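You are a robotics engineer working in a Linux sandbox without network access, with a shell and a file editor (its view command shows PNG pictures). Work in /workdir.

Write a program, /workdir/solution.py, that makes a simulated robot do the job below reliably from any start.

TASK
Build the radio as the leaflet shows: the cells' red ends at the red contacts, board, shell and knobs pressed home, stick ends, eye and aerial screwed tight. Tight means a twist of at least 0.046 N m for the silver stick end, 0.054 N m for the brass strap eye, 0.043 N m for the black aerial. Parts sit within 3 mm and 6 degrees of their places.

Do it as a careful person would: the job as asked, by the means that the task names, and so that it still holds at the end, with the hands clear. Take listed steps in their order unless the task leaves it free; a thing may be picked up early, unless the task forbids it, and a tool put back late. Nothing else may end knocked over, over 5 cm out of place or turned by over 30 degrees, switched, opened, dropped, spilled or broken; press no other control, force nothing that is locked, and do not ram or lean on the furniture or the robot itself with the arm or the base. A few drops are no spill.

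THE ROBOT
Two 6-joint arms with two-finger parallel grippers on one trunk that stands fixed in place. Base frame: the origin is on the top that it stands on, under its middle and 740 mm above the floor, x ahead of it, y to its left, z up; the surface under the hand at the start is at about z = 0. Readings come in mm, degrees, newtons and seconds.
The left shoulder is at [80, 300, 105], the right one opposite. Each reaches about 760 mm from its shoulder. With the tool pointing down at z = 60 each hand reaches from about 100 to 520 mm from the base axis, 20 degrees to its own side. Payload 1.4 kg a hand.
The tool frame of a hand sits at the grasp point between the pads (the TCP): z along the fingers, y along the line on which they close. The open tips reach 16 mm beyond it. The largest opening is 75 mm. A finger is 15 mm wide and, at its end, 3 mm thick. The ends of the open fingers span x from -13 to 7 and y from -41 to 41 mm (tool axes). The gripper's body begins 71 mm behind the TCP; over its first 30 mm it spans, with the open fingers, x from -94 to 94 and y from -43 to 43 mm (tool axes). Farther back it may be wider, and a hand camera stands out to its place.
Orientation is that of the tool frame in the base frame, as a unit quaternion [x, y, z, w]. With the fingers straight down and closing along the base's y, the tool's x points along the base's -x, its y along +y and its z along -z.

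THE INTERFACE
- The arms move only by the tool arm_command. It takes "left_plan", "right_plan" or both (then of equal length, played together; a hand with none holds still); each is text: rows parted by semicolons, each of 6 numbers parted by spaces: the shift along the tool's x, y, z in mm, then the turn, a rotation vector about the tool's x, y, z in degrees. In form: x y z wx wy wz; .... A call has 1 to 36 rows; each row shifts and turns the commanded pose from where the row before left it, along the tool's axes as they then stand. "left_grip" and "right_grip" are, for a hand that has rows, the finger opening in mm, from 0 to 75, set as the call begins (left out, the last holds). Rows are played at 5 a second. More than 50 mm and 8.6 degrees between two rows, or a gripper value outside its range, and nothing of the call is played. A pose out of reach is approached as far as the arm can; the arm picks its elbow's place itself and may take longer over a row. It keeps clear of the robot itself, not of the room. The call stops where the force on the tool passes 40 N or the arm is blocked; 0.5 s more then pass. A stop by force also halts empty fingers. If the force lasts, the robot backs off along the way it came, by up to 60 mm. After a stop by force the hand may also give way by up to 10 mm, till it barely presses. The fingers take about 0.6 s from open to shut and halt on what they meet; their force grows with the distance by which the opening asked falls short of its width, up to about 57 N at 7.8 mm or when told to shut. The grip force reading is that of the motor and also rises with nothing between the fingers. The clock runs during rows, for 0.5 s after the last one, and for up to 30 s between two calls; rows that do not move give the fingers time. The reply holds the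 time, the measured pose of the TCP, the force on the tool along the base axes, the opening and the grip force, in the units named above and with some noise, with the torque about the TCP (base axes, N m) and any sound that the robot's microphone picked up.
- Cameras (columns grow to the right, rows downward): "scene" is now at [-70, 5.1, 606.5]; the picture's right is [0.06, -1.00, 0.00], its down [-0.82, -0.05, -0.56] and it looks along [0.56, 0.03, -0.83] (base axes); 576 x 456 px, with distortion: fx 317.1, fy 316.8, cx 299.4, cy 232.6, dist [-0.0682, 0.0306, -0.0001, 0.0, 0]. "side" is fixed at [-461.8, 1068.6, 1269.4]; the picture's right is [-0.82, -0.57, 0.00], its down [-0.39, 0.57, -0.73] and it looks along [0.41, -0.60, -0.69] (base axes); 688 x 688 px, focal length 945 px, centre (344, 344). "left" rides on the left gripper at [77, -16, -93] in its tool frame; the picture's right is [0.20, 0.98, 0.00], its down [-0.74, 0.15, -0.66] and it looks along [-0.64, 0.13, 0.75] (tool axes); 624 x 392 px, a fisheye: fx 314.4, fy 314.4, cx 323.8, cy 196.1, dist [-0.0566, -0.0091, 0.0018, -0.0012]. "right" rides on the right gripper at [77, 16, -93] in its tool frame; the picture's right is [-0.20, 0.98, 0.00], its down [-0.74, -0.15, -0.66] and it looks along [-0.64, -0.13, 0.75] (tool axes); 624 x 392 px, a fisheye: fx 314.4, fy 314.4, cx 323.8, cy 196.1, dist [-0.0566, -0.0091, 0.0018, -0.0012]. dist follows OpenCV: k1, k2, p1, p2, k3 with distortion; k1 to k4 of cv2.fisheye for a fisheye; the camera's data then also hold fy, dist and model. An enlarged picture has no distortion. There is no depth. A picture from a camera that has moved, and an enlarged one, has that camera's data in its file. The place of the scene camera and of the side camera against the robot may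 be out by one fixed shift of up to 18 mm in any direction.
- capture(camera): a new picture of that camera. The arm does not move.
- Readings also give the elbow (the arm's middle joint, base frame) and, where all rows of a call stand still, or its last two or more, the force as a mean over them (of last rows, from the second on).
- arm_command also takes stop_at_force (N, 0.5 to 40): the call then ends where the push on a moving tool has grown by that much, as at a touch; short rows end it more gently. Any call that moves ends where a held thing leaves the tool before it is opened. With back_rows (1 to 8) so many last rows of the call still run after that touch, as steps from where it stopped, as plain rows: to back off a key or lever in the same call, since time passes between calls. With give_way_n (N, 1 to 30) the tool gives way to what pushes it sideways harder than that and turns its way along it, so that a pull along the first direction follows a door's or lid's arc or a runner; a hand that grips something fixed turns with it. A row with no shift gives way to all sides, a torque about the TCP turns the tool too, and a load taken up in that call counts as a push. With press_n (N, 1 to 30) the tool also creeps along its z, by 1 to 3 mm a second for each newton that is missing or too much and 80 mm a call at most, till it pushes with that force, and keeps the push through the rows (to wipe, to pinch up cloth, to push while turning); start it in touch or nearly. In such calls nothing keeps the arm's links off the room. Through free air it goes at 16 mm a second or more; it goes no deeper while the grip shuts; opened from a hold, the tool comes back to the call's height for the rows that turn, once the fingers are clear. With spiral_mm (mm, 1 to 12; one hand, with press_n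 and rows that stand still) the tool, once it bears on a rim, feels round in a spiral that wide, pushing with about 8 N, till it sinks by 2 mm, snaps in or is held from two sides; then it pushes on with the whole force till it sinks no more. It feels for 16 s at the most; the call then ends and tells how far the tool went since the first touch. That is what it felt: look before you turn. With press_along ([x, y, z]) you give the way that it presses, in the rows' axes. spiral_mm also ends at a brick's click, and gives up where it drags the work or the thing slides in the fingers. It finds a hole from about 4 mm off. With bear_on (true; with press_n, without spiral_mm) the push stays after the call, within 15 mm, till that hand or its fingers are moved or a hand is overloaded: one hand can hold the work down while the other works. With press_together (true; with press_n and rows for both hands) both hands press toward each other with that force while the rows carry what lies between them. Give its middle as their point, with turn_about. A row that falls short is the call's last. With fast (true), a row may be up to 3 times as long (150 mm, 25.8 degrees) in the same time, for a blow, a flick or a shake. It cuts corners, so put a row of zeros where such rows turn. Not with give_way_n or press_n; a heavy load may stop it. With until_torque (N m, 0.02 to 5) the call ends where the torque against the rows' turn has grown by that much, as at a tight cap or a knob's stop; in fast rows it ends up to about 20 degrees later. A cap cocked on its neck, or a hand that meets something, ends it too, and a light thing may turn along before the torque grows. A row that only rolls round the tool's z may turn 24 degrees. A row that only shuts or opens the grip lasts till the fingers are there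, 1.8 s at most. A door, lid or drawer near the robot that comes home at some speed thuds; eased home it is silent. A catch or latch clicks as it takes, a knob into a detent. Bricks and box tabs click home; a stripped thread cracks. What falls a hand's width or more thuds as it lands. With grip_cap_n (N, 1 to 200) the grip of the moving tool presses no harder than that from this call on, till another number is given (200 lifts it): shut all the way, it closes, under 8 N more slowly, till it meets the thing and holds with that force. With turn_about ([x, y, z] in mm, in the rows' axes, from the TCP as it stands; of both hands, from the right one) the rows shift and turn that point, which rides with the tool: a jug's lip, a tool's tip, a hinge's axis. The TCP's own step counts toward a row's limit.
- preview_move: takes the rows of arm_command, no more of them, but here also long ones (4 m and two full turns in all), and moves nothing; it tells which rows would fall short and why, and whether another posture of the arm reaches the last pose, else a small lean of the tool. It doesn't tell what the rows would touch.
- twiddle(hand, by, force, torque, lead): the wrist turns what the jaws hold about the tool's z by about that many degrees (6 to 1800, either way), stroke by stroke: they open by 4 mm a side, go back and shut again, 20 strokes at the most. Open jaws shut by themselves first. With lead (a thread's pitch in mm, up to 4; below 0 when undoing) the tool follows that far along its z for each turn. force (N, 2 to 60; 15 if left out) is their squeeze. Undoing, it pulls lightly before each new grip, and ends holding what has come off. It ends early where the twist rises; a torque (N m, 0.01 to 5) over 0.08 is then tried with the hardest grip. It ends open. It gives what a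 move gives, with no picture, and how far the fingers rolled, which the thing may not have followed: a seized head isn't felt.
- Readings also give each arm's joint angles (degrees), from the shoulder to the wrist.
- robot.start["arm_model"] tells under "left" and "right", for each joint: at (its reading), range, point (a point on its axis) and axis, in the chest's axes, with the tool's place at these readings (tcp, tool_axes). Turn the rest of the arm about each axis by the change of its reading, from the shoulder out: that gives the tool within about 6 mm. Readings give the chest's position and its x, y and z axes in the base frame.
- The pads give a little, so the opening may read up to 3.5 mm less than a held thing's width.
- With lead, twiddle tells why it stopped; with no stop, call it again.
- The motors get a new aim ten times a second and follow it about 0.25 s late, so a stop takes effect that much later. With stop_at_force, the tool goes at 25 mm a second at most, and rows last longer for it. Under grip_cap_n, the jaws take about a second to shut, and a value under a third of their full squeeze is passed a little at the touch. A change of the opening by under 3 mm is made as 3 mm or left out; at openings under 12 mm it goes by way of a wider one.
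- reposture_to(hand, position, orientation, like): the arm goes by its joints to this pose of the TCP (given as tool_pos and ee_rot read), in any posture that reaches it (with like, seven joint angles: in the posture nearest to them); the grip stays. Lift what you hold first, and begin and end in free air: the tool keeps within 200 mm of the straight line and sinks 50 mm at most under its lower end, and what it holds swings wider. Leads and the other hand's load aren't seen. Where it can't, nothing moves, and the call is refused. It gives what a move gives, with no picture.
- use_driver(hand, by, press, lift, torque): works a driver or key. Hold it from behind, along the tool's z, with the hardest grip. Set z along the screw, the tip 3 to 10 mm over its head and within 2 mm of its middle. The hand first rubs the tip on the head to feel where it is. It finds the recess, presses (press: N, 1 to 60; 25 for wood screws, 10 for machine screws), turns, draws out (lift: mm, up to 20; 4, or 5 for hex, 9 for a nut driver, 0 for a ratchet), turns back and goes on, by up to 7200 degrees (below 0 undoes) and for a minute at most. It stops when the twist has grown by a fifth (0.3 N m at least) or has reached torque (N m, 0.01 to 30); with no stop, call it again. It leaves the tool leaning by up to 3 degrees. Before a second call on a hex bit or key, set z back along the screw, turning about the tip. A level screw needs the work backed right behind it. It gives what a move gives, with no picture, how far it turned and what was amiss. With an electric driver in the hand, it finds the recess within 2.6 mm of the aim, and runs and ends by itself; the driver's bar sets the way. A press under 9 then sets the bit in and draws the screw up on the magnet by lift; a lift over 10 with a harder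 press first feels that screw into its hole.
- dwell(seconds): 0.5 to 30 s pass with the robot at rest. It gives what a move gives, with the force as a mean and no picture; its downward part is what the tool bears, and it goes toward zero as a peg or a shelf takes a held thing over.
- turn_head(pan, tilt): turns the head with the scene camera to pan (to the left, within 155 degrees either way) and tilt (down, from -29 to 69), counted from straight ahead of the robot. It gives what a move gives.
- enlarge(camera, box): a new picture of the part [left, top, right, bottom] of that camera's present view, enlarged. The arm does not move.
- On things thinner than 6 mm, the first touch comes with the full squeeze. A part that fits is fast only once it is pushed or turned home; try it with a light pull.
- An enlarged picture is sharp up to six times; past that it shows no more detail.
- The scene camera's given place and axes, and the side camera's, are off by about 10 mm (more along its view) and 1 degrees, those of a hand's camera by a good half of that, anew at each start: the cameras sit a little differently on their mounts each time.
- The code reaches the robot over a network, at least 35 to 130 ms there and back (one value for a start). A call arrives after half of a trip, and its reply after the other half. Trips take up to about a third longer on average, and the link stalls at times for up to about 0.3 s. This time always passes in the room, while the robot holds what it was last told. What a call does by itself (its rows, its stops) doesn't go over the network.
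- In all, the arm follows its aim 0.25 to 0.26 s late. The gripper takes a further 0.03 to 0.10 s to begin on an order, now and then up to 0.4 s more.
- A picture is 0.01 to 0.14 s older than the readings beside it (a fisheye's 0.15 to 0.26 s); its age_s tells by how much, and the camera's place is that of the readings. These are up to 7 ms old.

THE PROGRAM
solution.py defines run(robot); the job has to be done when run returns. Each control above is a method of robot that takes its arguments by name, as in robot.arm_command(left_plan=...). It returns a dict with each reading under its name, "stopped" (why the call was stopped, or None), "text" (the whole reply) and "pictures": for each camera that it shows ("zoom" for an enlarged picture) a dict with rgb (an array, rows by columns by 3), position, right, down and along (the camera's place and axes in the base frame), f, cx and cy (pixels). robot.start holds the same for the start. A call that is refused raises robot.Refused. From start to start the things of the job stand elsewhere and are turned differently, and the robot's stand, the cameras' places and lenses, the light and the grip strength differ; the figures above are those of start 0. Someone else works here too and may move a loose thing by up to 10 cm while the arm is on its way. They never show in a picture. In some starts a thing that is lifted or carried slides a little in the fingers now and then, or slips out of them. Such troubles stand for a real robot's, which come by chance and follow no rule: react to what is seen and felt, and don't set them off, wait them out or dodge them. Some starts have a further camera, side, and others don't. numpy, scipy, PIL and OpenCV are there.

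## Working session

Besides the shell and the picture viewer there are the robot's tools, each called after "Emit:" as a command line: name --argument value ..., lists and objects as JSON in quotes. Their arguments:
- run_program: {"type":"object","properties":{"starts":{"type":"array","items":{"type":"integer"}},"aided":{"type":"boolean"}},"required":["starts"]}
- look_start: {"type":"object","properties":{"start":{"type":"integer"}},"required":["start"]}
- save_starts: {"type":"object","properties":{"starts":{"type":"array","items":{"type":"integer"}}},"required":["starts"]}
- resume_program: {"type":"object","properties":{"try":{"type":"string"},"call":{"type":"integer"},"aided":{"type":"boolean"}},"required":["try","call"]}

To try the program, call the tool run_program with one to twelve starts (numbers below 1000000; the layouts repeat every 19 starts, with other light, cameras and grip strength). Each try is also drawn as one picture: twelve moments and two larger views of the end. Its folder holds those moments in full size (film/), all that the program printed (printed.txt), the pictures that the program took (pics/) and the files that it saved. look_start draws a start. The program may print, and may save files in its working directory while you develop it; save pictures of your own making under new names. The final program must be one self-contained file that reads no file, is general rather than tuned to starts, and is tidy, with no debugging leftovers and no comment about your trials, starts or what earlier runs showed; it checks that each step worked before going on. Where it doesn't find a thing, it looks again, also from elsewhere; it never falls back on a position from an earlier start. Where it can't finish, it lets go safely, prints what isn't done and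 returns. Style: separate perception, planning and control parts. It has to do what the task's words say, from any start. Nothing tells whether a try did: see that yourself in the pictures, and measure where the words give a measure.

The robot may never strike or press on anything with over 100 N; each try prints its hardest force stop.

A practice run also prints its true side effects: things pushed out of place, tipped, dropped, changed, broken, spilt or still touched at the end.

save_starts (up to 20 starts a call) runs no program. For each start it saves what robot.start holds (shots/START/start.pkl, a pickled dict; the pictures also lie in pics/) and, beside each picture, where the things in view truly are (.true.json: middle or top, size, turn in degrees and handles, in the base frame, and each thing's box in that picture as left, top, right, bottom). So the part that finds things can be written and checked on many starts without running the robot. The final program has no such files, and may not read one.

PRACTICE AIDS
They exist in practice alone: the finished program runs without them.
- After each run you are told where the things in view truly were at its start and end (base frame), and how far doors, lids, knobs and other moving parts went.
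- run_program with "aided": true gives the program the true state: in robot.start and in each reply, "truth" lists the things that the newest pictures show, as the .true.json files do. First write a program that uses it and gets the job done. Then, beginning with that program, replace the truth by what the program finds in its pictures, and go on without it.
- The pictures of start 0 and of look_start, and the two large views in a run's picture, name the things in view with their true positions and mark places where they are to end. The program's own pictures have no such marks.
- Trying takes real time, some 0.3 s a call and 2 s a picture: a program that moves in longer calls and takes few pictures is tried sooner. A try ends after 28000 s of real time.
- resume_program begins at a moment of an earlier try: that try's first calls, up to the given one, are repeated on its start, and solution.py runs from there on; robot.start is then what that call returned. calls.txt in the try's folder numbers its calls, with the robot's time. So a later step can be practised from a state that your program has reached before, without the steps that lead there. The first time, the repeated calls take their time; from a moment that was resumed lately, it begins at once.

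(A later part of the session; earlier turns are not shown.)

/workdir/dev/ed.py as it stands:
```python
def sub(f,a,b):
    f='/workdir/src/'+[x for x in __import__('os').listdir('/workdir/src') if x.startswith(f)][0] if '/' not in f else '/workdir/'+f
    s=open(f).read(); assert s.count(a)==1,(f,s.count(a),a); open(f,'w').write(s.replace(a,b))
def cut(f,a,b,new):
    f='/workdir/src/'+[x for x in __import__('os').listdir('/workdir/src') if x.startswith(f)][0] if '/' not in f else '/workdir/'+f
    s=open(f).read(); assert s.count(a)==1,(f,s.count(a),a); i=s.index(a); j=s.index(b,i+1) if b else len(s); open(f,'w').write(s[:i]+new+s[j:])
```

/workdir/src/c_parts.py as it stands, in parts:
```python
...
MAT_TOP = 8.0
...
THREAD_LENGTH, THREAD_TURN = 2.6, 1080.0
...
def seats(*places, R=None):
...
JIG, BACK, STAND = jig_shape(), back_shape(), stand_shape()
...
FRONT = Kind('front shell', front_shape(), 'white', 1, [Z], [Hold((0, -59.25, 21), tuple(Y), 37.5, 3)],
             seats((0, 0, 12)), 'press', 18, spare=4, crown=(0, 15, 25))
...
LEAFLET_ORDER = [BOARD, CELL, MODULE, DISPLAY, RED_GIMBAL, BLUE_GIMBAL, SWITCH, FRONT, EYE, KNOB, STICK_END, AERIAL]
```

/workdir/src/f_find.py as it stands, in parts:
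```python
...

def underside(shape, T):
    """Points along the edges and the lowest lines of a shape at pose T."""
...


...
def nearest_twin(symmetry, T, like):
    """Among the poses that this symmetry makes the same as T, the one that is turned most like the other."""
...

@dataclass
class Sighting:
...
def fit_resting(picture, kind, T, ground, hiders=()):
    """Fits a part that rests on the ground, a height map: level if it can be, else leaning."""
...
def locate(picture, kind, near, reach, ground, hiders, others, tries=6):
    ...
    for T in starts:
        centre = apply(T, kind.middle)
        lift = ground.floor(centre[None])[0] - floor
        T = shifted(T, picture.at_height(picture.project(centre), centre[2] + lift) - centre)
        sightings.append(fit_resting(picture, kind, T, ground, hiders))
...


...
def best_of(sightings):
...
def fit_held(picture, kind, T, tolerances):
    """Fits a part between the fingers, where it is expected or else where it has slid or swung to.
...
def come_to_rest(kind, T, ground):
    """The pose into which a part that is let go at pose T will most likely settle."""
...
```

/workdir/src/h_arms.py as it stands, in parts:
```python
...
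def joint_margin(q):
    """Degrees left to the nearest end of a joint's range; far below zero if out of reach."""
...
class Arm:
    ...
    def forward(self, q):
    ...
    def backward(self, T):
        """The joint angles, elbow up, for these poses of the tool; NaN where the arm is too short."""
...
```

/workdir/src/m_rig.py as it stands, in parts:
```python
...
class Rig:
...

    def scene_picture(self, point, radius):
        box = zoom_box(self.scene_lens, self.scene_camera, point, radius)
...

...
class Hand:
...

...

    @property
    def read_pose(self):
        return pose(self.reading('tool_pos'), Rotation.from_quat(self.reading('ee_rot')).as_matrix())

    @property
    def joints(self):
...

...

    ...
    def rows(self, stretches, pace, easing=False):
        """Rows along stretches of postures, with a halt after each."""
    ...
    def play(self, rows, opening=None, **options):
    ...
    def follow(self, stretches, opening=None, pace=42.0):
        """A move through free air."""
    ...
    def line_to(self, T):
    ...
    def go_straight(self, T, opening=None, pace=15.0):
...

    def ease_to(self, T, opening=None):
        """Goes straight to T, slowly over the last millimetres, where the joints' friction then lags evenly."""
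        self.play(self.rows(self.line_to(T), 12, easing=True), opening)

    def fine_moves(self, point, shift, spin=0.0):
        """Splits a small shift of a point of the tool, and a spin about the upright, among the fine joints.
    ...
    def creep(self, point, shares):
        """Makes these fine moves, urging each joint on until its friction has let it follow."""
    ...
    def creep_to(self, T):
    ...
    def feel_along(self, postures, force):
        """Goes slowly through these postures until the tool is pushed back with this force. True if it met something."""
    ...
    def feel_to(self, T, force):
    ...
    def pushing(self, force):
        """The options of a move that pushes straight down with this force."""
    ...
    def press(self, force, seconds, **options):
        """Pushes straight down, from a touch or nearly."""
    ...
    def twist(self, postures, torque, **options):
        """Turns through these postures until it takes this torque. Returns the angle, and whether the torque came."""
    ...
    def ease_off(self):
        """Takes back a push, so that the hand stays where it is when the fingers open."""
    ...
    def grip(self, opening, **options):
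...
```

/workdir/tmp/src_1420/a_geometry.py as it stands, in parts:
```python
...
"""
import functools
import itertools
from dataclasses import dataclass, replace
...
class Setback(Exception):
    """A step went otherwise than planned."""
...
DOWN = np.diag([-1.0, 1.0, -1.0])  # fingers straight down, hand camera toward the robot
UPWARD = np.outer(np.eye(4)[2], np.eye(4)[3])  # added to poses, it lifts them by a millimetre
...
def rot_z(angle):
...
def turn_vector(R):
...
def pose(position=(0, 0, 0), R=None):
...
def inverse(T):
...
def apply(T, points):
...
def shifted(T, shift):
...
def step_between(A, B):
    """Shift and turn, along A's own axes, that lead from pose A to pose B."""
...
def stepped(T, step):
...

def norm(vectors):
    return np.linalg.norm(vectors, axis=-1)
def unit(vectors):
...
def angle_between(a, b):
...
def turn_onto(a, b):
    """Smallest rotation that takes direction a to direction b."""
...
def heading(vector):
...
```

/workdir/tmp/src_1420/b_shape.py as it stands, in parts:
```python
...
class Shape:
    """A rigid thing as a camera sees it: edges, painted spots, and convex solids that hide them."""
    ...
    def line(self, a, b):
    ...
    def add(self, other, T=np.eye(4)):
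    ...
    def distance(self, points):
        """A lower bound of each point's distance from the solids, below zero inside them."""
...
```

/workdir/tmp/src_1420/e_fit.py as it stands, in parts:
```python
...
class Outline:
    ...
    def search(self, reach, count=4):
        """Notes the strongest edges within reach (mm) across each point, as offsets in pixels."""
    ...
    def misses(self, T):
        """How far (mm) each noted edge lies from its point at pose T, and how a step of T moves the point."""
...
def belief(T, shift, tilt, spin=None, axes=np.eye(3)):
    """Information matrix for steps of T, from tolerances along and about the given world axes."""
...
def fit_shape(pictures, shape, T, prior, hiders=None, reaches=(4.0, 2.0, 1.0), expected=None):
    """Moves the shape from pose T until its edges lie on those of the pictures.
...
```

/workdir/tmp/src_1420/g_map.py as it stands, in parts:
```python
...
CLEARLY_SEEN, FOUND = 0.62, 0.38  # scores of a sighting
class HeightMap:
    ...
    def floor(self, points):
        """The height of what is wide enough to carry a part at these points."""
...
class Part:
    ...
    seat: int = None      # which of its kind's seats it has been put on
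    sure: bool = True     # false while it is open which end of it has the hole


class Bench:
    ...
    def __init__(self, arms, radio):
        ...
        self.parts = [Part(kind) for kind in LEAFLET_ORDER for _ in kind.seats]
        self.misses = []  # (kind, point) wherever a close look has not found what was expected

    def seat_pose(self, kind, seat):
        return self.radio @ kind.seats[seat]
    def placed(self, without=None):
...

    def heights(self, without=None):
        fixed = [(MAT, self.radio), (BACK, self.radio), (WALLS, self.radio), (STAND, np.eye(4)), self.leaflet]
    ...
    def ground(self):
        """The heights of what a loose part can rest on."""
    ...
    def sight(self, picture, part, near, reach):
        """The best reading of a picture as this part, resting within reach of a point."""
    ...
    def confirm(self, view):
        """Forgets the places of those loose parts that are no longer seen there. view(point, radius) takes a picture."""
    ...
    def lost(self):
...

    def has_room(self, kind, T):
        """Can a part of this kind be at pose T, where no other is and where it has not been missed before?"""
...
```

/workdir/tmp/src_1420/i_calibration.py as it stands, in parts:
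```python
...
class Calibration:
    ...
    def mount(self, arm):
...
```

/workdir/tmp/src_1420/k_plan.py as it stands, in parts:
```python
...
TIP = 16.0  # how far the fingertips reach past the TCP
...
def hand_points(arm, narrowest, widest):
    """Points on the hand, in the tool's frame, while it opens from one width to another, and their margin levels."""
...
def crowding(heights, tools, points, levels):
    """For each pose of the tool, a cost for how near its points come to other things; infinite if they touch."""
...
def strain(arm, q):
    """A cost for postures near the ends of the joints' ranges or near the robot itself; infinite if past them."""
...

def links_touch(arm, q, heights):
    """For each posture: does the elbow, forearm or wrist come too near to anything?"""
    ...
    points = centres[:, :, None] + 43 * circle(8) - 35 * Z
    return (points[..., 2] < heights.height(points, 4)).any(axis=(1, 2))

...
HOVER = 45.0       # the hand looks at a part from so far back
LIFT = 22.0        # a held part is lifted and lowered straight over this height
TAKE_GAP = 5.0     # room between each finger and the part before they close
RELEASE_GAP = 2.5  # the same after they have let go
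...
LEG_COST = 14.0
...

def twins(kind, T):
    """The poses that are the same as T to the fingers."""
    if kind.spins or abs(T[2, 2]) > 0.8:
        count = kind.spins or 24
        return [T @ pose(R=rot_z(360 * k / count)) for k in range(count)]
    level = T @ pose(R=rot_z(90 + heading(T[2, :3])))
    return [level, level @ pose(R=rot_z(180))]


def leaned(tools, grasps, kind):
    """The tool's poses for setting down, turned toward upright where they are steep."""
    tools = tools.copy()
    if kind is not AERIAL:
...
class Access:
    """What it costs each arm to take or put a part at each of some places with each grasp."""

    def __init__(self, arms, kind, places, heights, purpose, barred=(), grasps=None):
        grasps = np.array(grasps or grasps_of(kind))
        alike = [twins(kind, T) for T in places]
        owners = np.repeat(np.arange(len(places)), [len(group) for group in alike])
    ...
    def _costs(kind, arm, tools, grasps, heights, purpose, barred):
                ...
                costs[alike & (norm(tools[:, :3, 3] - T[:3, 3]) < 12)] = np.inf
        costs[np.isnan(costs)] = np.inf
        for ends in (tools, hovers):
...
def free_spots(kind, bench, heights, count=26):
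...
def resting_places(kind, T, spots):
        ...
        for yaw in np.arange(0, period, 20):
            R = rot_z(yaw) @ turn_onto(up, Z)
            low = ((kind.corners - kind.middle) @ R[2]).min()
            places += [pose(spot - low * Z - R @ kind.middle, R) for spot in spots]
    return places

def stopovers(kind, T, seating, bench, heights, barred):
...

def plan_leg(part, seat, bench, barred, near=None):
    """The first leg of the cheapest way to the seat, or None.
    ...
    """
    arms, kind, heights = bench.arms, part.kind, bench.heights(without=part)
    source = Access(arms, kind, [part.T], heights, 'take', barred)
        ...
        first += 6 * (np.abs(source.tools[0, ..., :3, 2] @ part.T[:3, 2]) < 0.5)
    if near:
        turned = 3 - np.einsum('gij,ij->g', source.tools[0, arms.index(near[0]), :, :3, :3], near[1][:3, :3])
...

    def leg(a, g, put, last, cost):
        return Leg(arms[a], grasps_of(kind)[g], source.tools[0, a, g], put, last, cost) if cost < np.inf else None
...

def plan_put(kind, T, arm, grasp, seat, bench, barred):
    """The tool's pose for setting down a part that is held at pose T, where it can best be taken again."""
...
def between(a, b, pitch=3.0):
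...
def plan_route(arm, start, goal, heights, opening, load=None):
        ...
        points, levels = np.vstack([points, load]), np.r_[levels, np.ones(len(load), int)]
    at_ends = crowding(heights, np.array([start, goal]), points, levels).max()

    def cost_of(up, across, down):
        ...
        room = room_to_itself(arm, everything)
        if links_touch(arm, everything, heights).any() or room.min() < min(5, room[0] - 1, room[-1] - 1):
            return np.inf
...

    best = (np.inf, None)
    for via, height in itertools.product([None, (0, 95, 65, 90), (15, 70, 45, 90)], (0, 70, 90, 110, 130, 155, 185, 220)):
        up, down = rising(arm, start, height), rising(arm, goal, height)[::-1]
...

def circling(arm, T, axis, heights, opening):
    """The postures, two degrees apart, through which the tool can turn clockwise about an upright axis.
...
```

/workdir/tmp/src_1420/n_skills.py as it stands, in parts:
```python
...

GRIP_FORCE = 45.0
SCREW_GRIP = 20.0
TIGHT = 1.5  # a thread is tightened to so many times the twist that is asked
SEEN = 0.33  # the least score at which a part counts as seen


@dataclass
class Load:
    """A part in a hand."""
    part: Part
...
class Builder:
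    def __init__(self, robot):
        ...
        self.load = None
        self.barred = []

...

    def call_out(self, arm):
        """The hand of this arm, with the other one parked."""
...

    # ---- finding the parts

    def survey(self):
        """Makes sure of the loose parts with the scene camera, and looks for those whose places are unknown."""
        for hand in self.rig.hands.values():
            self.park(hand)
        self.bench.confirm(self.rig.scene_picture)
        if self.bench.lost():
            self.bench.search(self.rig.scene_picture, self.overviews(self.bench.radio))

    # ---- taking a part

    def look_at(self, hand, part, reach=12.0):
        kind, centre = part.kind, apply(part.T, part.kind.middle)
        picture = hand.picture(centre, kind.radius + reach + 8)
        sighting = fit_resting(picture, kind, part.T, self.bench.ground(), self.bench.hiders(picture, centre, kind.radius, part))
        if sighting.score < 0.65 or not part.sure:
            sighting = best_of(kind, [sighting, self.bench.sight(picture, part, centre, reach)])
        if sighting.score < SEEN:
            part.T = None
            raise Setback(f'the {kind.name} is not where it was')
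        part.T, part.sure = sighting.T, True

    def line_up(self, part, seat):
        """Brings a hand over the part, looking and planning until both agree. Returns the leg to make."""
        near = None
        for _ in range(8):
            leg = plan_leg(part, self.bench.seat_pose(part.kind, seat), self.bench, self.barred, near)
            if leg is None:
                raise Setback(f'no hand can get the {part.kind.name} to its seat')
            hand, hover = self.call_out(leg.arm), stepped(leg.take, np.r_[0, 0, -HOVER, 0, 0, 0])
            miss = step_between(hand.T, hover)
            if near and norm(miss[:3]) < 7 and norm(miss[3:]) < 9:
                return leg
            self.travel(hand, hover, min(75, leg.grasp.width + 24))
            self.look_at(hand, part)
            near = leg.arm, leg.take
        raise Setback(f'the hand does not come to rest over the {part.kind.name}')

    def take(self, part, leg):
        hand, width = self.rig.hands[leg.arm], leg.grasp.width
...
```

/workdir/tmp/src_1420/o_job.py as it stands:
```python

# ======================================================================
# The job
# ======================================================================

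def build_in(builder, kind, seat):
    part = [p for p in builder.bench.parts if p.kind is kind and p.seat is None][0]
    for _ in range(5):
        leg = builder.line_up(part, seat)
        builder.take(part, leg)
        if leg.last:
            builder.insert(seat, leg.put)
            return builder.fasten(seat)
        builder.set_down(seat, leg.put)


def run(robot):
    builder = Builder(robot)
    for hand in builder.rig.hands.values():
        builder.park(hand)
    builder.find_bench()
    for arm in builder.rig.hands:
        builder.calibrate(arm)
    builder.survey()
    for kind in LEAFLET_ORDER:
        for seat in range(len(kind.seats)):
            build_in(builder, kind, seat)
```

```bash
cd /workdir && export PYTHONPATH=$PYTHONPATH:/workdir/dev OMP_NUM_THREADS=1 OPENBLAS_NUM_THREADS=1 && cat > tmp/e3.py <<'E'
from ed import *
sub('k_','''def links_touch(arm, q, heights):''','''def links_touch(arm, q, heights, level=4):''')
sub('k_','''heights.height(points, 4)).any(axis=(1, 2))''','''heights.height(points, level)).any(axis=(1, 2))''')
cut('k_','def twins(kind, T):','def leaned(','''def twins(kind, T):
    """The poses that are the same as T to the fingers."""
    if kind.spins:
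        spins = np.arange(0, 360, 360 / kind.spins)
    elif abs(T[2, 2]) > 0.8:
        spins = heading(T[0, :3]) + np.arange(0, 360, 15)
    else:
        spins = heading(T[2, :3]) + np.array([90, 270])
    return [T @ pose(R=rot_z(spin)) for spin in spins]


''')
s=open('/workdir/src/k_plan.py').read().replace('barred','prices'); open('/workdir/src/k_plan.py','w').write(s)
sub('k_','''    """What it costs each arm to take or put a part at each of some places with each grasp."""
''','''    """What it costs each arm to take or put a part at each of some places with each grasp.

    prices lists (arm, pose of the tool, extra cost) for poses that are to be shunned or preferred.
    """
''')
cut('k_','        for other, T in prices:','        costs[np.isnan','''        for other, T, price in prices:
            alike = np.einsum('nij,ij->n', tools[:, :3, :3], T[:3, :3]) > 1 + 2 * np.cos(np.radians(10))
            costs += price * (alike & (norm(tools[:, :3, 3] - T[:3, 3]) < 12) & (other is arm))
''')
cut('k_','def plan_leg(','    arms, kind, heights =','''def plan_leg(part, seat, bench, prices):
    """The first leg of the cheapest way to the seat, or None."""
''')
cut('k_','    if near:','    def leg(','\n')
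cut('k_','def plan_put(','# =====','''def plan_put(kind, T, arm, grasp, seat, bench, prices):
    """The tool's pose for setting down a part that is held at pose T, where it can best be taken again."""
    heights = bench.heights()
    seating = Access(bench.arms, kind, [seat], heights, 'seat', prices).costs[0]
    places, _, onward = stopovers(kind, T, seating, bench, heights, prices)
    puts = Access([arm], kind, places, heights, 'put', prices, [grasp])
    totals = puts.costs[:, 0, 0] + np.minimum(onward, 20 * LEG_COST)
    if totals.min() == np.inf:
        turns = [rot_z(yaw) @ T[:3, :3] for yaw in range(0, 360, 30)]
        places = [shifted(standing(kind, R, spot), 3 * Z) for R in turns for spot in free_spots(kind, bench, heights)]
        puts = Access([arm], kind, places, heights, 'put', prices, [grasp])
        totals = puts.costs[:, 0, 0]
    if totals.min() == np.inf:
        raise Setback(f'the {kind.name} cannot be set down as it is held')
    return puts.tools[totals.argmin(), 0, 0]


def plan_push(postures, point, heights):
    """The arm and the tool's pose for pressing on a point with shut fingertips, given the arms' present postures."""
    tools = np.array([pose(point + TIP * Z, rot_z(yaw) @ DOWN) for yaw in range(0, 360, 15)])
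    options = []
    for arm, now in postures.items():
        q = arm.backward(tools)
        costs = strain(arm, q) + strain(arm, arm.backward(tools + LIFT * UPWARD))
        costs += crowding(heights, tools + 3 * UPWARD, *hand_points(arm, 0, 0)) + np.nan_to_num(norm(q - now)) / 40
        options += [(cost, arm, tool) for cost, tool in zip(costs, tools) if cost < np.inf]
    if not options:
        raise Setback('no hand can press there')
    return min(options, key=lambda option: option[0])[1:]


def next_aim(catches, ray):
    """Where the mouth of a part's guides most likely lies, against where it is seen along this ray.

    For each time that the part was caught, catches holds where it was then seen against the mouth, and a level
    vector toward its higher side, in degrees. A wrong height at the touch tells of an error along the ray.
    """
    if not catches:
        return np.zeros(3)
    places, raised = np.swapaxes(catches, 0, 1)
    level = norm(raised) < 2
    height = np.clip(np.median(places[level, 2]), -2.5, 2.5) if level.any() else 0
    centre = 0.8 * height * ray / ray[2] - 0.7 * unit(raised[~level]).sum(axis=0)
    grid = centre + [(x, y, 0) for x, y in itertools.product(np.arange(-3, 3.1, 0.25), repeat=2)]
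    chances = (1 + (norm(grid - centre) / 1.5) ** 2) ** -3
    for place in places:
        chances *= 1 - 0.95 * np.exp(-(norm((grid - place)[:, :2]) / 1.1) ** 4)
    return grid[((norm(grid[:, None] - grid) < 0.9) @ chances).argmax()]


''')
sub('k_','''            R = rot_z(yaw) @ turn_onto(up, Z)
            low = ((kind.corners - kind.middle) @ R[2]).min()
            places += [pose(spot - low * Z - R @ kind.middle, R) for spot in spots]
''','''            places += [standing(kind, rot_z(yaw) @ turn_onto(up, Z), spot) for spot in spots]
''')
cut('f_','''    centre = apply(T, kind.middle)
    centre[2] = ground.floor(centre)''',None,'''    centre = apply(T, kind.middle)
    return standing(kind, R, np.r_[centre[:2], ground.floor(centre)])
''')
sub('f_','''def underside(shape, T):''','''def standing(kind, R, spot):
    """The pose of a part, so turned, whose middle is over a spot of the ground."""
    return pose(spot - ((kind.corners - kind.middle) @ R[2]).min() * Z - R @ kind.middle, R)


def underside(shape, T):''')
sub('k_','''    at_ends = crowding(heights, np.array([start, goal]), points, levels).max()
''','''    ends = np.array([start, goal])
    at_ends = crowding(heights, ends, points, levels).max()
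    level = next((k for k in (4, 3, 2, 1) if not links_touch(arm, arm.backward(ends), heights, k).any()), 0)
''')
sub('k_','if links_touch(arm, everything, heights).any() or','if links_touch(arm, everything, heights, level).any() or')
cut('k_','    best = (np.inf, None)\n    for via','def circling(','''    def ways():
        for via, height in itertools.product([None, (0, 95, 65, 90), (15, 70, 45, 90)], (0, 70, 90, 110, 130, 155, 185, 220)):
            yield via, height, 0, float(bool(via))
        draws = np.random.default_rng(0)
        for _ in range(80):
            yield tuple(draws.uniform((-25, 50, 10, 70), (30, 120, 80, 110))), draws.uniform(0, 200), draws.normal(0, 30), 8.0

    best = (np.inf, None)
    for via, height, swerve, price in ways():
        if best[0] <= price:
            break
        up, down = rising(arm, start, height), rising(arm, goal, height)[::-1]
        halfway = (up[-1] + down[0]) / 2
        stops = [up[-1], np.r_[halfway[0] + swerve, via, halfway[5]], down[0]] if via else [up[-1], down[0]]
        across = np.vstack([between(a, b, 1.5) for a, b in zip(stops, stops[1:])])
        cost = cost_of(up, across, down) + price
        if cost < best[0]:
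            best = (cost, [stretch for stretch in (up, across, down) if len(stretch) > 1])
    return best[1]


''')
# ---- map
sub('g_','''    sure: bool = True     # false while it is open which end of it has the hole
''','''    sure: bool = True     # false until a hand's camera has seen how it lies
    fast: bool = False    # it is on its seat, and pressed home or screwed tight if it has to be
    turned: float = 0.0   # degrees by which it has been screwed on
''')
sub('g_','''    def heights(self, without=None):''','''    def loose(self, kind):
        return [part for part in self.placed() if part.kind is kind and part.seat is None]

    def heights(self, without=None):''')
sub('m_','''    def ease_to(self, T, opening=None):
        """Goes straight to T, slowly over the last millimetres, where the joints' friction then lags evenly."""
        self.play(self.rows(self.line_to(T), 12, easing=True), opening)
''','''    def ease_to(self, T, opening=None):
        """Goes straight to T, slowly over the last millimetres. True if it met something."""
        return bool(self.play(self.rows(self.line_to(T), 5, easing=True), opening, stop_at_force=15)['stopped'])
''')
sub('m_','''    def scene_picture(self, point, radius):''','''    @property
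    def snapped(self):
        return 'snap' in self.heard or 'click' in self.heard

    def scene_picture(self, point, radius):''')
E
python tmp/e3.py; cat tmp/s6.out
```

```text
57 leaf 0.57 [-51.  11.   1.  -0.  -0.  -1.] | switch [-2.  2.  3.] 89/90 [34] 47s
58 leaf 0.52 [ 46. -23.   1.  -0.  -0.  -5.] [27] 48s
59 leaf 0.59 [-12.   7.   1.  -0.  -1.  -1.] [46] 93s
60 leaf 0.57 [17. -6.  2. -0. -1. -6.] | knob [-1. -1.  1.] 97/0 [53] 69s
61 leaf 0.63 [ 87. -11.  -0.   0.   1.  -2.] [27] 56s
62 leaf 0.60 [-121.  -21.    1.   -0.   -1.   -2.] [44] 51s
```

```bash
cd /workdir && export PYTHONPATH=$PYTHONPATH:/workdir/dev OMP_NUM_THREADS=1 OPENBLAS_NUM_THREADS=1 && cat > tmp/e4.py <<'E'
from ed import *
cut('n_','GRIP_FORCE = 45.0','@dataclass','''GRIP_FORCE = 45.0
SCREW_GRIP = 60.0
TIGHT = 2.5       # a thread is tightened to so many times the twist that is asked
POISE = 2.7       # a load is aimed from this height over the mouth of its guides
SHUNNED = 12.0    # the price put on a pose of the tool that has failed
SEEN = 0.33       # the least score at which a part counts as seen


''')
sub('n_','self.barred = []','self.prices = []')
cut('n_','    # ---- finding the parts',None,'''    # ---- finding the parts

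    def survey(self):
        """Makes sure of the loose parts with the scene camera, and looks for those whose places are unknown."""
        self.park_both()
        self.bench.confirm(self.rig.scene_picture)
        if self.bench.lost():
            self.bench.search(self.rig.scene_picture, self.overviews(self.bench.radio))

    def peer_at(self, point):
        """Brings the nearer hand to where its camera sees a point. Returns the hand, or None if it cannot."""
        arm = min(self.rig.hands, key=lambda arm: norm(arm.base - point))
        hand = self.call_out(arm)
        postures = viewing_postures(arm, self.rig.calibration.mount(arm), point, (190, 380), self.bench.heights())
        if len(postures):
            self.travel(hand, arm.forward(postures[norm(postures - hand.joints).argmin()]), 75)
            return hand

    def hunt(self, kind):
        """Looks all over the table with the hands' cameras until a loose part of this kind is found."""
        bench = self.bench
        spots = [(x, bench.radio[1, 3] + y, MAT_TOP) for y in (0, 200, 400, -200, -400) for x in (160, 400)]
        for spot in [*bench.last_seen, *np.array(spots)]:
            hand = self.peer_at(spot)
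            if hand:
                bench.search(hand.picture, [hand.picture(spot, 170)])
            if bench.loose(kind):
                return
        bench.misses.clear()
        raise Setback(f'no {kind.name} is in sight')

    def choose(self, kind, seat):
        """The loose part of this kind that is easiest to get to the seat."""
        if not self.bench.loose(kind):
            self.survey()
        if not self.bench.loose(kind):
            self.hunt(kind)
        parts = self.bench.loose(kind)
        if len(parts) == 1:
            return parts[0]
        legs = [plan_leg(part, self.bench.seat_pose(kind, seat), self.bench, self.prices) for part in parts]
        return parts[np.argmin([leg.cost if leg else np.inf for leg in legs])]

    # ---- taking a part

    def look_at(self, hand, part, reach=12.0):
        kind, centre = part.kind, apply(part.T, part.kind.middle)
        picture = hand.picture(centre, kind.radius + reach + 8)
        sighting = fit_resting(picture, kind, part.T, self.bench.ground(), self.bench.hiders(picture, centre, kind.radius, part))
        if sighting.score < 0.65 or not part.sure:
            sighting.score += 0.04 * part.sure
            sighting = best_of([sighting, self.bench.sight(picture, part, centre, reach)])
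        if sighting.score < SEEN:
            sighting = self.bench.sight(hand.picture(centre, kind.radius + 45), part, centre, 35)
            if sighting.score < FOUND or not self.bench.has_room(kind, sighting.T, part):
                self.bench.miss(part)
                raise Setback(f'the {kind.name} is not where it was')
        part.T, part.sure = sighting.T, True

    def line_up(self, part, seat):
        """Brings a hand over the part, looking and planning until both agree. Returns the leg to make."""
        staying = []
        for looks in range(8):
            leg = plan_leg(part, self.bench.seat_pose(part.kind, seat), self.bench, self.prices + staying)
            if leg is None:
                part.sure = False
                raise Setback(f'no hand can get the {part.kind.name} to its seat')
            hand, hover = self.call_out(leg.arm), drawn_back(leg.take, HOVER)
            miss = step_between(hand.T, hover)
            if looks and norm(miss[:3]) < 7 and norm(miss[3:]) < 9:
                return leg
            self.travel(hand, hover, min(75, leg.grasp.width + 24))
            self.look_at(hand, part)
            staying = [(leg.arm, leg.take, -3.0 - 2 * looks)]
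        raise Setback(f'the hand does not come to rest over the {part.kind.name}')

    def take(self, part, leg):
        hand, grasp, goal = self.rig.hands[leg.arm], leg.grasp, leg.take
        hand.go_straight(drawn_back(goal, 30), grasp.width + 2 * TAKE_GAP)
        if hand.ease_to(drawn_back(goal, 1)):
            self.prices.append((leg.arm, goal, SHUNNED))
            raise Setback(f'something is in the way of the {part.kind.name}')
        for _ in range(3):
            if self.load:
                self.let_go(TAKE_GAP)
                goal = nearest_twin(part.kind.spins, part.T, hand.T @ inverse(grasp.T)) @ grasp.T
            hand.creep_to(goal)
            hand.grip(0, grip_cap_n=GRIP_FORCE)
            if not grasp.width - 4.5 < hand.width < grasp.width + 1.5:
                hand.grip(grasp.width + 2 * TAKE_GAP)
                self.prices.append((leg.arm, goal, SHUNNED / 4))
                part.sure = False
                raise Setback(f'the fingers did not close on the {part.kind.name}')
            centred = stepped(goal, step_between(goal, hand.T) * (1, 0, 1, 0, 1, 0))
            self.load, part.T = Load(part, hand, inverse(centred) @ part.T, hand.width, grasp), None
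            self.look_at_load(tolerances=(5, 5, 0.4))
            if abs(step_between(grasp.T, self.load.grasp.T)[0]) < 2.2:
                break
        hand.go_straight(shifted(hand.T, LIFT * Z))

    def feel_load(self):
        """Forgets the load if the fingers have shut past it."""
        load = self.load
        if load and load.hand.width < load.width - 3:
            self.load, self.bench.last_seen = None, [np.r_[load.hand.T[:2, 3], MAT_TOP]]
            raise Setback(f'the {load.part.kind.name} has slipped out')

    def look_at_load(self, radius=0.0, tolerances=(0.4, 0.4, 2)):
        """Measures how the part lies in the fingers. Returns the picture."""
        self.feel_load()
        load, kind = self.load, self.load.part.kind
        picture = load.hand.picture(apply(load.hand.T @ load.T, kind.middle), max(kind.radius + 8, radius))
        sighting = fit_held(picture, kind, picture.tool @ load.T, tolerances)
        if sighting.score > SEEN:
            load.T = inverse(picture.tool) @ sighting.T
        return picture

    def let_go(self, gap=RELEASE_GAP):
        load, self.load = self.load, None
        load.part.T = load.hand.T @ load.T
        load.hand.grip(load.planned.width + 2 * gap)

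    def back_off(self, hand):
        """Draws the open hand back from a part, as far as the arm reaches."""
        postures = hand.line_to(drawn_back(hand.T, HOVER))[0]
        hand.follow([postures[:max(1, np.argmin(np.r_[joint_margin(postures) > 1, False]))]], pace=15)

    # ---- putting it down

    def set_down(self, seat, put=None):
        """Sets the load on the table, with the tool at this pose if the load is still held as planned."""
        load = self.load
        hand, part = load.hand, load.part
        for _ in range(3):
            if put is None or load.has_shifted:
                load.planned = load.grasp
                put = plan_put(part.kind, hand.T @ load.T, hand.arm, load.grasp, self.bench.seat_pose(part.kind, seat),
                               self.bench, self.prices)
            self.travel(hand, shifted(put, LIFT * Z))
            self.look_at_load()
            if not load.has_shifted:
                break
        points = underside(part.kind.shape, put @ load.T)
        drop = (points[:, 2] - self.bench.heights().floor(points)).min()
        hand.go_straight(shifted(put, (8 - drop) * Z))
        hand.ease_to(shifted(put, -drop * Z))
        self.let_go()
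        part.T = come_to_rest(part.kind, part.T, self.bench.ground())
        self.back_off(hand)

    # ---- getting it into its guides

    def sight_radio(self, picture, point, without=None):
        """The radio's pose as this picture shows it around a point."""
        bench, hiders = self.bench, list(picture.hiders)
        if self.load:
            hiders.append((self.load.part.kind.shape, picture.tool @ self.load.T, -0.3))
        if without:
            hiders.append((without.kind.shape, without.T, -0.3))
        shape = Shape(1.5).add(BACK)
        for part in bench.placed(without):
            if part.seat is not None:
                shape.add(part.kind.shape, inverse(bench.radio) @ part.T)
        anchor = pose(apply(inverse(bench.radio), point))
        T = bench.radio @ anchor
        fit = fit_shape([picture], Shape(1.2).add(shape, inverse(anchor)), T, belief(T, (1.5, 1.5, 0.7), 0.25, 0.8),
                        [hiders], (3, 1.5, 0.8))
        return fit.T @ inverse(anchor) if fit.support > 0.4 and fit.length > 60 else bench.radio

    def sight_load(self, seat):
        """Looks at the load and the radio. Returns the load's pose and the nearest one that it would have on its seat."""
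        load, kind = self.load, self.load.part.kind
        radio = self.sight_radio(self.look_at_load(55), self.bench.seat_pose(kind, seat)[:3, 3])
        actual = load.hand.T @ load.T
        return actual, nearest_twin(kind.spins, radio @ kind.seats[seat], actual)

    def carry_over(self, seat, put=None):
        """Carries the load to over its seat; put is the tool's pose there, if the load is still held as planned."""
        load = self.load
        arm, kind, home = load.hand.arm, load.part.kind, self.bench.seat_pose(load.part.kind, seat)
        if put is None or load.has_shifted:
            load.planned = load.grasp
            staying = [(arm, shifted(load.hand.T, -(kind.entry + POISE) * Z), -3.0)]
            access = Access([arm], kind, [home], self.bench.heights(), 'seat', self.prices + staying, [load.grasp])
            if access.costs.min() == np.inf:
                raise Setback(f'the {kind.name} has shifted too far in the fingers')
            put = access.tools[0, 0, 0]
        self.travel(load.hand, shifted(put, (kind.entry + LIFT) * Z))

    def aim(self, seat, offset):
        """Brings the load, by sight, to just over the mouth of its guides, or this far off it. Returns that mouth."""
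        load = self.load
        hand, kind = load.hand, load.part.kind
        for looks in range(16):
            actual, home = self.sight_load(seat)
            mouth = shifted(home, offset + kind.entry * Z)
            askew = turn_vector(mouth[:3, :3] @ actual[:3, :3].T)
            spin = askew[2] * (abs(askew[2]) > 0.3 + 15 / kind.radius + 0.03 * looks)
            shares = hand.fine_moves(actual[:3, 3], (mouth - actual)[:3, 3], spin)[0] - (0, POISE, 0, 0)
            shares[1] *= abs(shares[1]) > 1.2
            if load.has_shifted:
                self.carry_over(seat)
            elif norm(shares[:3]) > 4.5 or norm(askew[:2]) > 1.5 + 0.1 * looks or abs(spin) > 3:
                if hand.ease_to(shifted(mouth, (POISE + 1.5) * Z) @ inverse(load.T)):
                    hand.go_straight(shifted(hand.T, 8 * Z))
            elif spin or np.abs(shares[:3]).max() > 0.35 + 0.05 * looks:
                hand.creep(actual[:3, 3], shares)
            else:
                return mouth
        raise Setback(f'the {kind.name} does not come to rest over its seat')

    def enter(self, mouth, force):
        """Lowers the load until it meets something, at first with the shoulder alone, which keeps it on its line."""
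        hand, kind = self.load.hand, self.load.part.kind
        point = (hand.T @ self.load.T)[:3, 3]
        shares, units = hand.fine_moves(point, mouth[:3, 3] - point)
        first = hand.joints + np.arange(1.2, shares[1] + 4.5, 1.2)[:, None] * units[1]
        goal = shifted(mouth, (kind.stop - kind.entry - (0.5 if kind.spare else 3)) * Z) @ inverse(self.load.T)
        rest = hand.arm.backward(straight(hand.arm.forward(first[-1]), goal, 1.5)[1:])
        if not hand.feel_along(np.vstack([first, rest]), force) and hand.T[2, 3] > goal[2, 3] + 4:
            hand.feel_to(goal, force)

    def insert(self, seat, put):
        """Carries the load to its seat and gets it into its guides, trying afresh wherever it is caught."""
        load = self.load
        hand, kind = load.hand, load.part.kind
        self.carry_over(seat, put)
        self.rig.heard, catches, force = '', [], 6.0
        for _ in range(8):
            ray = (hand.T @ load.T - hand.T @ self.rig.calibration.mount(hand.arm))[:3, 3]
            self.enter(self.aim(seat, next_aim(catches, ray)), force)
            actual, home = self.sight_load(seat)
            miss = apply(actual, kind.middle) - apply(home, kind.middle)
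            raised = np.cross(Z, turn_vector(actual[:3, :3] @ home[:3, :3].T))
            if self.rig.snapped or miss[2] < (kind.entry + kind.stop) / 2 and norm(raised) < 4 and norm(miss[:2]) < 2.5:
                return
            if miss[2] > kind.entry + POISE - 0.5:
                force += 2
            catches.append((miss - kind.entry * Z, raised))
            lift = max(kind.entry + POISE - miss[2], 2.5) + kind.radius * np.radians(norm(raised))
            if lift < 5:
                hand.creep(actual[:3, 3], np.array([0, -lift, 0, 0]))
            else:
                hand.go_straight(shifted(hand.T, (lift + 2) * Z))
        self.prices.append((hand.arm, home @ inverse(load.T), SHUNNED))
        raise Setback(f'the {kind.name} does not go into its guides')

    # ---- making it fast

    def press_home(self, hand):
        """Pushes ever harder until a snap is heard. True if it was."""
        for force in (10, 16, 23, 30, 30):
            if not self.rig.snapped:
                hand.press(force, 1.2)
        hand.ease_off()
        return self.rig.snapped

    def push_down(self, part):
        """Presses a part home with the shut fingertips."""
        top = apply(part.T, part.kind.crown)
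        arm, tool = plan_push({arm: hand.joints for arm, hand in self.rig.hands.items()}, top, self.bench.heights())
        hand = self.call_out(arm)
        self.travel(hand, shifted(tool, (part.kind.stop + LIFT) * Z), 0)
        hand.ease_to(shifted(tool, (part.kind.stop + 8) * Z))
        self.rig.heard = ''
        hand.feel_to(shifted(tool, -2 * Z), 6)
        part.fast = self.press_home(hand)
        self.back_off(hand)
        if not part.fast:
            self.check(part, hand, tolerance=1.2)

    def start_thread(self):
        """Gives the load its first turn on the thread, under a light push."""
        hand, part = self.load.hand, self.load.part
        axis = (hand.T @ self.load.T)[:3, 3]
        postures, here = circling(hand.arm, hand.T, axis, self.bench.heights(), self.load.planned.width)
        if len(postures) - here < 50 and here > 4:
            hand.twist(postures[here::-1], 2 * TIGHT * part.kind.torque)
            here = 0
        part.turned, _ = hand.twist(postures[here:], TIGHT * part.kind.torque, **hand.pushing(4))
        hand.ease_off()

    def stroke_for(self, arm, part, axis):
        """The postures through which an arm can turn a part that is on its thread at this axis."""
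        T = pose(np.r_[axis[:2], part.T[2, 3]])
        return screwing_stroke(arm, part.kind, T, self.bench.heights(without=part))

    def tighten(self, hand, part, stroke):
        """Screws a part on, stroke by stroke, until its twist has twice in a row risen over what is asked."""
        kind, width, stops = part.kind, part.kind.holds[0].width, 0
        if len(stroke) < 10:
            raise Setback(f'there is no room to turn the {kind.name}')
        while stops < (2 if part.turned > 0.85 * THREAD_TURN else 4):
            here = np.abs(stroke[:, 5] - hand.joints[5]).argmin()
            hand.play(hand.rows([stroke[here::-1]], 42), width + 2 * TAKE_GAP)
            hand.grip(0, grip_cap_n=SCREW_GRIP)
            found = width - 4.5 < hand.width < width + 1.5
            turned, tight = hand.twist(stroke, TIGHT * kind.torque) if found else (0, False)
            hand.grip(width + 2 * TAKE_GAP)
            part.turned += max(turned, 5)
            stops = stops + 1 if tight and turned < 25 else int(tight)
            if not found or part.turned > 2.5 * THREAD_TURN:
                part.loosen()
                raise Setback(f'the {kind.name} is not on its thread')
        part.fast = True
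        self.back_off(hand)

    def fasten(self, seat):
        """Lets go of the inserted load, and makes it fast as far as the hand that brought it can."""
        hand, part, kind = self.load.hand, self.load.part, self.load.part.kind
        if kind.fastening == 'screw':
            self.start_thread()
        elif kind.fastening == 'press' and not kind.spare:
            self.press_home(hand)
        self.let_go()
        axis = part.T[:3, 3]
        part.T, part.seat = self.bench.seat_pose(kind, seat), seat
        if kind.fastening == 'screw':
            return self.tighten(hand, part, self.stroke_for(hand.arm, part, axis))
        part.fast = self.rig.snapped and kind.fastening == 'press'
        self.back_off(hand)
        if kind.fastening == 'set':
            self.check(part, hand)

    def finish(self, part):
        """Makes a part fast that already stands on its seat."""
        if part.kind.fastening == 'press':
            return self.push_down(part)
        if part.kind.fastening == 'set':
            return self.check(part)
        arm = max(self.rig.hands, key=lambda arm: len(self.stroke_for(arm, part, part.T[:3, 3])))
        hand, stroke = self.call_out(arm), self.stroke_for(arm, part, part.T[:3, 3])
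        if len(stroke):
            start = arm.forward(stroke[len(stroke) // 2])
            self.travel(hand, drawn_back(start, LIFT), part.kind.holds[0].width + 2 * TAKE_GAP)
            hand.ease_to(start)
        self.tighten(hand, part, stroke)

    # ---- checking and mending

    def sight_seated(self, view, part):
        """The step by which a part is off its seat in a picture that view takes, and the support for it."""
        kind, centre = part.kind, apply(part.T, part.kind.middle)
        picture = view(centre, max(kind.radius + 8, 50))
        hiders = self.bench.hiders(picture, centre, kind.radius, without=part)
        T = self.sight_radio(picture, part.T[:3, 3], part) @ inverse(self.bench.radio) @ part.T
        fit = fit_shape([picture], kind.shape, T, belief(T, (0.3, 0.3, 4), 1.5, 1), [hiders], (5, 2.5, 1))
        return np.r_[(fit.T - T)[:3, 3], angle_between(fit.T[:3, 2], T[:3, 2])], fit.support

    def check(self, part, hand=None, tolerance=2.6):
        """Looks whether a part sits on its seat, from up to three sides; if not, it counts as loose again."""
        def views():
            if hand:
                yield hand.picture
            self.park_both()
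            yield self.rig.scene_picture
            nearer = self.peer_at(part.T[:3, 3])
            if nearer:
                yield nearer.picture

        for view in views():
            off, support = self.sight_seated(view, part)
            if support > 0.5 and abs(off[2]) < tolerance and off[3] < 4:
                part.fast = True
                return
        part.loosen()
        raise Setback(f'the {part.kind.name} is not on its seat')

    def recover(self, seat):
        """Gets the hands empty and clear after a setback, and looks the table over."""
        if self.load:
            hand = self.load.hand
            hand.grip(0, grip_cap_n=GRIP_FORCE)
            self.feel_load()
            if hand.T[2, 3] < 90:
                hand.follow([rising(hand.arm, hand.T, hand.T[2, 3] + LIFT)], pace=15)
            self.look_at_load()
            self.set_down(seat)
        for hand in self.rig.hands.values():
            if not hand.parked and hand.T[2, 3] < 90:
                hand.grip(hand.width + 2 * RELEASE_GAP)
                self.back_off(hand)
        self.survey()

    def stand_clear(self):
        """Lowers a load until it rests, lets go of it, and folds the arms back."""
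        if self.load:
            hand = self.load.hand
            hand.feel_to(shifted(hand.T, (MAT_TOP - hand.T[2, 3]) * Z), 6)
            self.let_go()
            self.back_off(hand)
        self.park_both()
''')
sub('n_','''    def call_out(self, arm):''','''    def park_both(self):
        for hand in self.rig.hands.values():
            self.park(hand)

    def call_out(self, arm):''')
sub('a_','''def norm(vectors):''','''def drawn_back(T, distance):
    """A pose of the tool, moved back along its fingers."""
    return shifted(T, -distance * T[:3, 2])


def norm(vectors):''')
sub('g_','''    turned: float = 0.0   # degrees by which it has been screwed on
''','''    turned: float = 0.0   # degrees by which it has been screwed on

    def loosen(self):
        self.seat, self.fast, self.sure, self.turned = None, False, False, 0.0
''')
sub('g_','''        self.misses = []  # (kind, point) wherever a close look has not found what was expected
''','''        self.misses = []     # (kind, point) wherever a close look has not found what was expected
        self.last_seen = []  # the point at which a part was last lost from sight, if any
''')
cut('g_','    def has_room(',None,'''    def miss(self, part):
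        centre, part.T = apply(part.T, part.kind.middle), None
        self.misses.append((part.kind, centre))
        self.last_seen = [centre]

    def has_room(self, kind, T, without=None):
        """Can a part of this kind be at pose T, where no other is and where it has not been missed before?"""
        centre = apply(T, kind.middle)
        if any(missed is kind and norm(point - centre) < 12 for missed, point in self.misses):
            return False
        return all(part.kind.shape.distance(apply(inverse(part.T), centre[None]))[0] > 3 for part in self.placed(without))
''')
open('/workdir/src/o_job.py','w').write('''

# ======================================================================
# The job
# ======================================================================

PATIENCE = 10  # so many setbacks are borne in one step


def open_steps(bench):
    """The (kind, seat) pairs that are not done yet, in the leaflet's order."""
    done = {(part.kind, part.seat) for part in bench.parts if part.fast} if bench else set()
    return [(kind, seat) for kind in LEAFLET_ORDER for seat in range(len(kind.seats)) if (kind, seat) not in done]


def get_ready(builder):
    for attempts_left in (2, 1, 0):
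        try:
            builder.park_both()
            builder.find_bench()
            for arm in builder.rig.hands:
                builder.calibrate(arm)
            return builder.survey()
        except Setback:
            if not attempts_left:
                raise


def build_in(builder, kind, seat):
    """Brings a part to this seat, by way of the table where it has to be taken anew, or else makes it fast there."""
    seated = [part for part in builder.bench.parts if part.seat is not None]
    for part in seated:
        if (part.kind, part.seat) == (kind, seat):
            return builder.finish(part)
    if kind is FRONT:
        for part in seated:
            if part.kind.fastening == 'set':
                builder.check(part)
    part = builder.choose(kind, seat)
    for _ in range(6):
        leg = builder.line_up(part, seat)
        builder.take(part, leg)
        if leg.last:
            builder.insert(seat, leg.put)
            return builder.fasten(seat)
        builder.set_down(seat, leg.put)
    raise Setback(f'the {kind.name} does not come to lie so that it can be built in')


def build(builder):
    setbacks, troubled = collections.Counter(), False
    while steps := open_steps(builder.bench):
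        try:
            if troubled:
                builder.recover(steps[0][1])
            troubled = False
            build_in(builder, *steps[0])
        except Setback:
            setbacks[steps[0]] += 1
            if setbacks[steps[0]] > PATIENCE:
                raise
            troubled = True


def run(robot):
    builder = Builder(robot)
    try:
        get_ready(builder)
        build(builder)
    except Setback as setback:
        print(f'Giving up: {setback}.')
    for _ in range(3):
        with contextlib.suppress(Setback):
            builder.stand_clear()
    left = [kind.name for kind, _ in open_steps(builder.bench)]
    print(f'Not built in: {", ".join(left)}.' if left else 'The radio is built.')
''')
sub('a_','import functools\n','import collections\nimport contextlib\nimport functools\n')
E
python tmp/e4.py; cat tmp/s6.out
```

```text
57 leaf 0.57 [-51.  11.   1.  -0.  -0.  -1.] | switch [-2.  2.  3.] 89/90 [34] 47s
58 leaf 0.52 [ 46. -23.   1.  -0.  -0.  -5.] [27] 48s
59 leaf 0.59 [-12.   7.   1.  -0.  -1.  -1.] [46] 93s
60 leaf 0.57 [17. -6.  2. -0. -1. -6.] | knob [-1. -1.  1.] 97/0 [53] 69s
61 leaf 0.63 [ 87. -11.  -0.   0.   1.  -2.] [27] 56s
62 leaf 0.60 [-121.  -21.    1.   -0.   -1.   -2.] [44] 51s
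63 leaf 0.62 [-12.   3.   0.  -0.  -0.  -5.] [41] 51s
64 leaf 0.54 [ 1. 14.  0. -0.  0. -0.] [28] 47s
65 leaf 0.57 [-83.  10.   0.  -0.  -0.   2.] [26] 36s
66 leaf 0.63 [-19. -10.   0.  -0.  -0.   1.] [28] 36s
```

```bash
cd /workdir && cat tmp/s6.out && wc -l src/*.py | tail -1 && grep -n "def " src/n_skills.py src/o_job.py | cut -c1-110 && pgrep -fa s6.py | head -3
```

```text
57 leaf 0.57 [-51.  11.   1.  -0.  -0.  -1.] | switch [-2.  2.  3.] 89/90 [34] 47s
58 leaf 0.52 [ 46. -23.   1.  -0.  -0.  -5.] [27] 48s
59 leaf 0.59 [-12.   7.   1.  -0.  -1.  -1.] [46] 93s
60 leaf 0.57 [17. -6.  2. -0. -1. -6.] | knob [-1. -1.  1.] 97/0 [53] 69s
61 leaf 0.63 [ 87. -11.  -0.   0.   1.  -2.] [27] 56s
62 leaf 0.60 [-121.  -21.    1.   -0.   -1.   -2.] [44] 51s
63 leaf 0.62 [-12.   3.   0.  -0.  -0.  -5.] [41] 51s
64 leaf 0.54 [ 1. 14.  0. -0.  0. -0.] [28] 47s
65 leaf 0.57 [-83.  10.   0.  -0.  -0.   2.] [26] 36s
66 leaf 0.63 [-19. -10.   0.  -0.  -0.   1.] [28] 36s
67 leaf 0.56 [-31. -18.   0.  -0.  -0.  -2.] [37] 53s
68 leaf 0.62 [  9. -22.   1.  -0.  -1.  -1.] [19] 44s
69 leaf 0.62 [-76.  11.   1.   0.  -0.  -2.] | stick end [-6.  3.  7.] 1/0 [43] 56s
70 leaf 0.61 [26. -1.  0.  0. -0. -0.] | stick end [-3.  2.  0.] 93/90 [42] 55s
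71 leaf 0.53 [-15.  -2.   1.  -0.  -0.  -5.] [46] 82s
72 leaf 0.62 [-51. -27.   1.  -0.  -0.   3.] [23] 45s
73 leaf 0.54 [19. -6.  0. -0. -0.  0.] [22] 52s
74 leaf 0.58 [-73.  -6.   2.   0.  -1.  -3.] [38] 50s
75 leaf 0.61 [108. -17.  -1.   0.   0.   3.] [24] 41s
  2721 total
src/n_skills.py:25:    def grasp(self):
src/n_skills.py:31:    def has_shifted(self):
src/n_skills.py:37:    def __init__(self, robot):
src/n_skills.py:45:    def park(self, hand):
src/n_skills.py:57:    def park_both(self):
src/n_skills.py:61:    def call_out(self, arm):
src/n_skills.py:68:    def route(self, hand, goal, opening):
src/n_skills.py:78:    def travel(self, hand, goal, opening=None):
src/n_skills.py:83:    def overviews(self, radio):
src/n_skills.py:87:    def find_back_shell(self):
src/n_skills.py:100:    def find_bench(self):
src/n_skills.py:115:    def calibrate(self, arm, views=7):
src/n_skills.py:143:    def sight_fingers(self, hand):
src/n_skills.py:158:    def survey(self):
src/n_skills.py:165:    def peer_at(self, point):
src/n_skills.py:174:    def hunt(self, kind):
src/n_skills.py:187:    def choose(self, kind, seat):
src/n_skills.py:201:    def look_at(self, hand, part, reach=12.0):
src/n_skills.py:215:    def line_up(self, part, seat):
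src/n_skills.py:232:    def take(self, part, leg):
src/n_skills.py:256:    def feel_load(self):
src/n_skills.py:263:    def look_at_load(self, radius=0.0, tolerances=(0.4, 0.4, 2)):
src/n_skills.py:273:    def let_go(self, gap=RELEASE_GAP):
src/n_skills.py:278:    def back_off(self, hand):
src/n_skills.py:285:    def set_down(self, seat, put=None):
src/n_skills.py:308:    def sight_radio(self, picture, point, without=None):
src/n_skills.py:325:    def sight_load(self, seat):
src/n_skills.py:332:    def carry_over(self, seat, put=None):
src/n_skills.py:345:    def aim(self, seat, offset):
src/n_skills.py:367:    def enter(self, mouth, force):
src/n_skills.py:378:    def insert(self, seat, put):
src/n_skills.py:405:    def press_home(self, hand):
src/n_skills.py:413:    def push_down(self, part):
src/n_skills.py:427:    def start_thread(self):
src/n_skills.py:438:    def stroke_for(self, arm, part, axis):
src/n_skills.py:443:    def tighten(self, hand, part, stroke):
src/n_skills.py:463:    def fasten(self, seat):
src/n_skills.py:480:    def finish(self, part):
src/n_skills.py:496:    def sight_seated(self, view, part):
src/n_skills.py:505:    def check(self, part, hand=None, tolerance=2.6):
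src/n_skills.py:507:        def views():
src/n_skills.py:524:    def recover(self, seat):
src/n_skills.py:540:    def stand_clear(self):
src/o_job.py:10:def open_steps(bench):
src/o_job.py:16:def get_ready(builder):
src/o_job.py:29:def build_in(builder, kind, seat):
src/o_job.py:50:def build(builder):
src/o_job.py:65:def run(robot):
```

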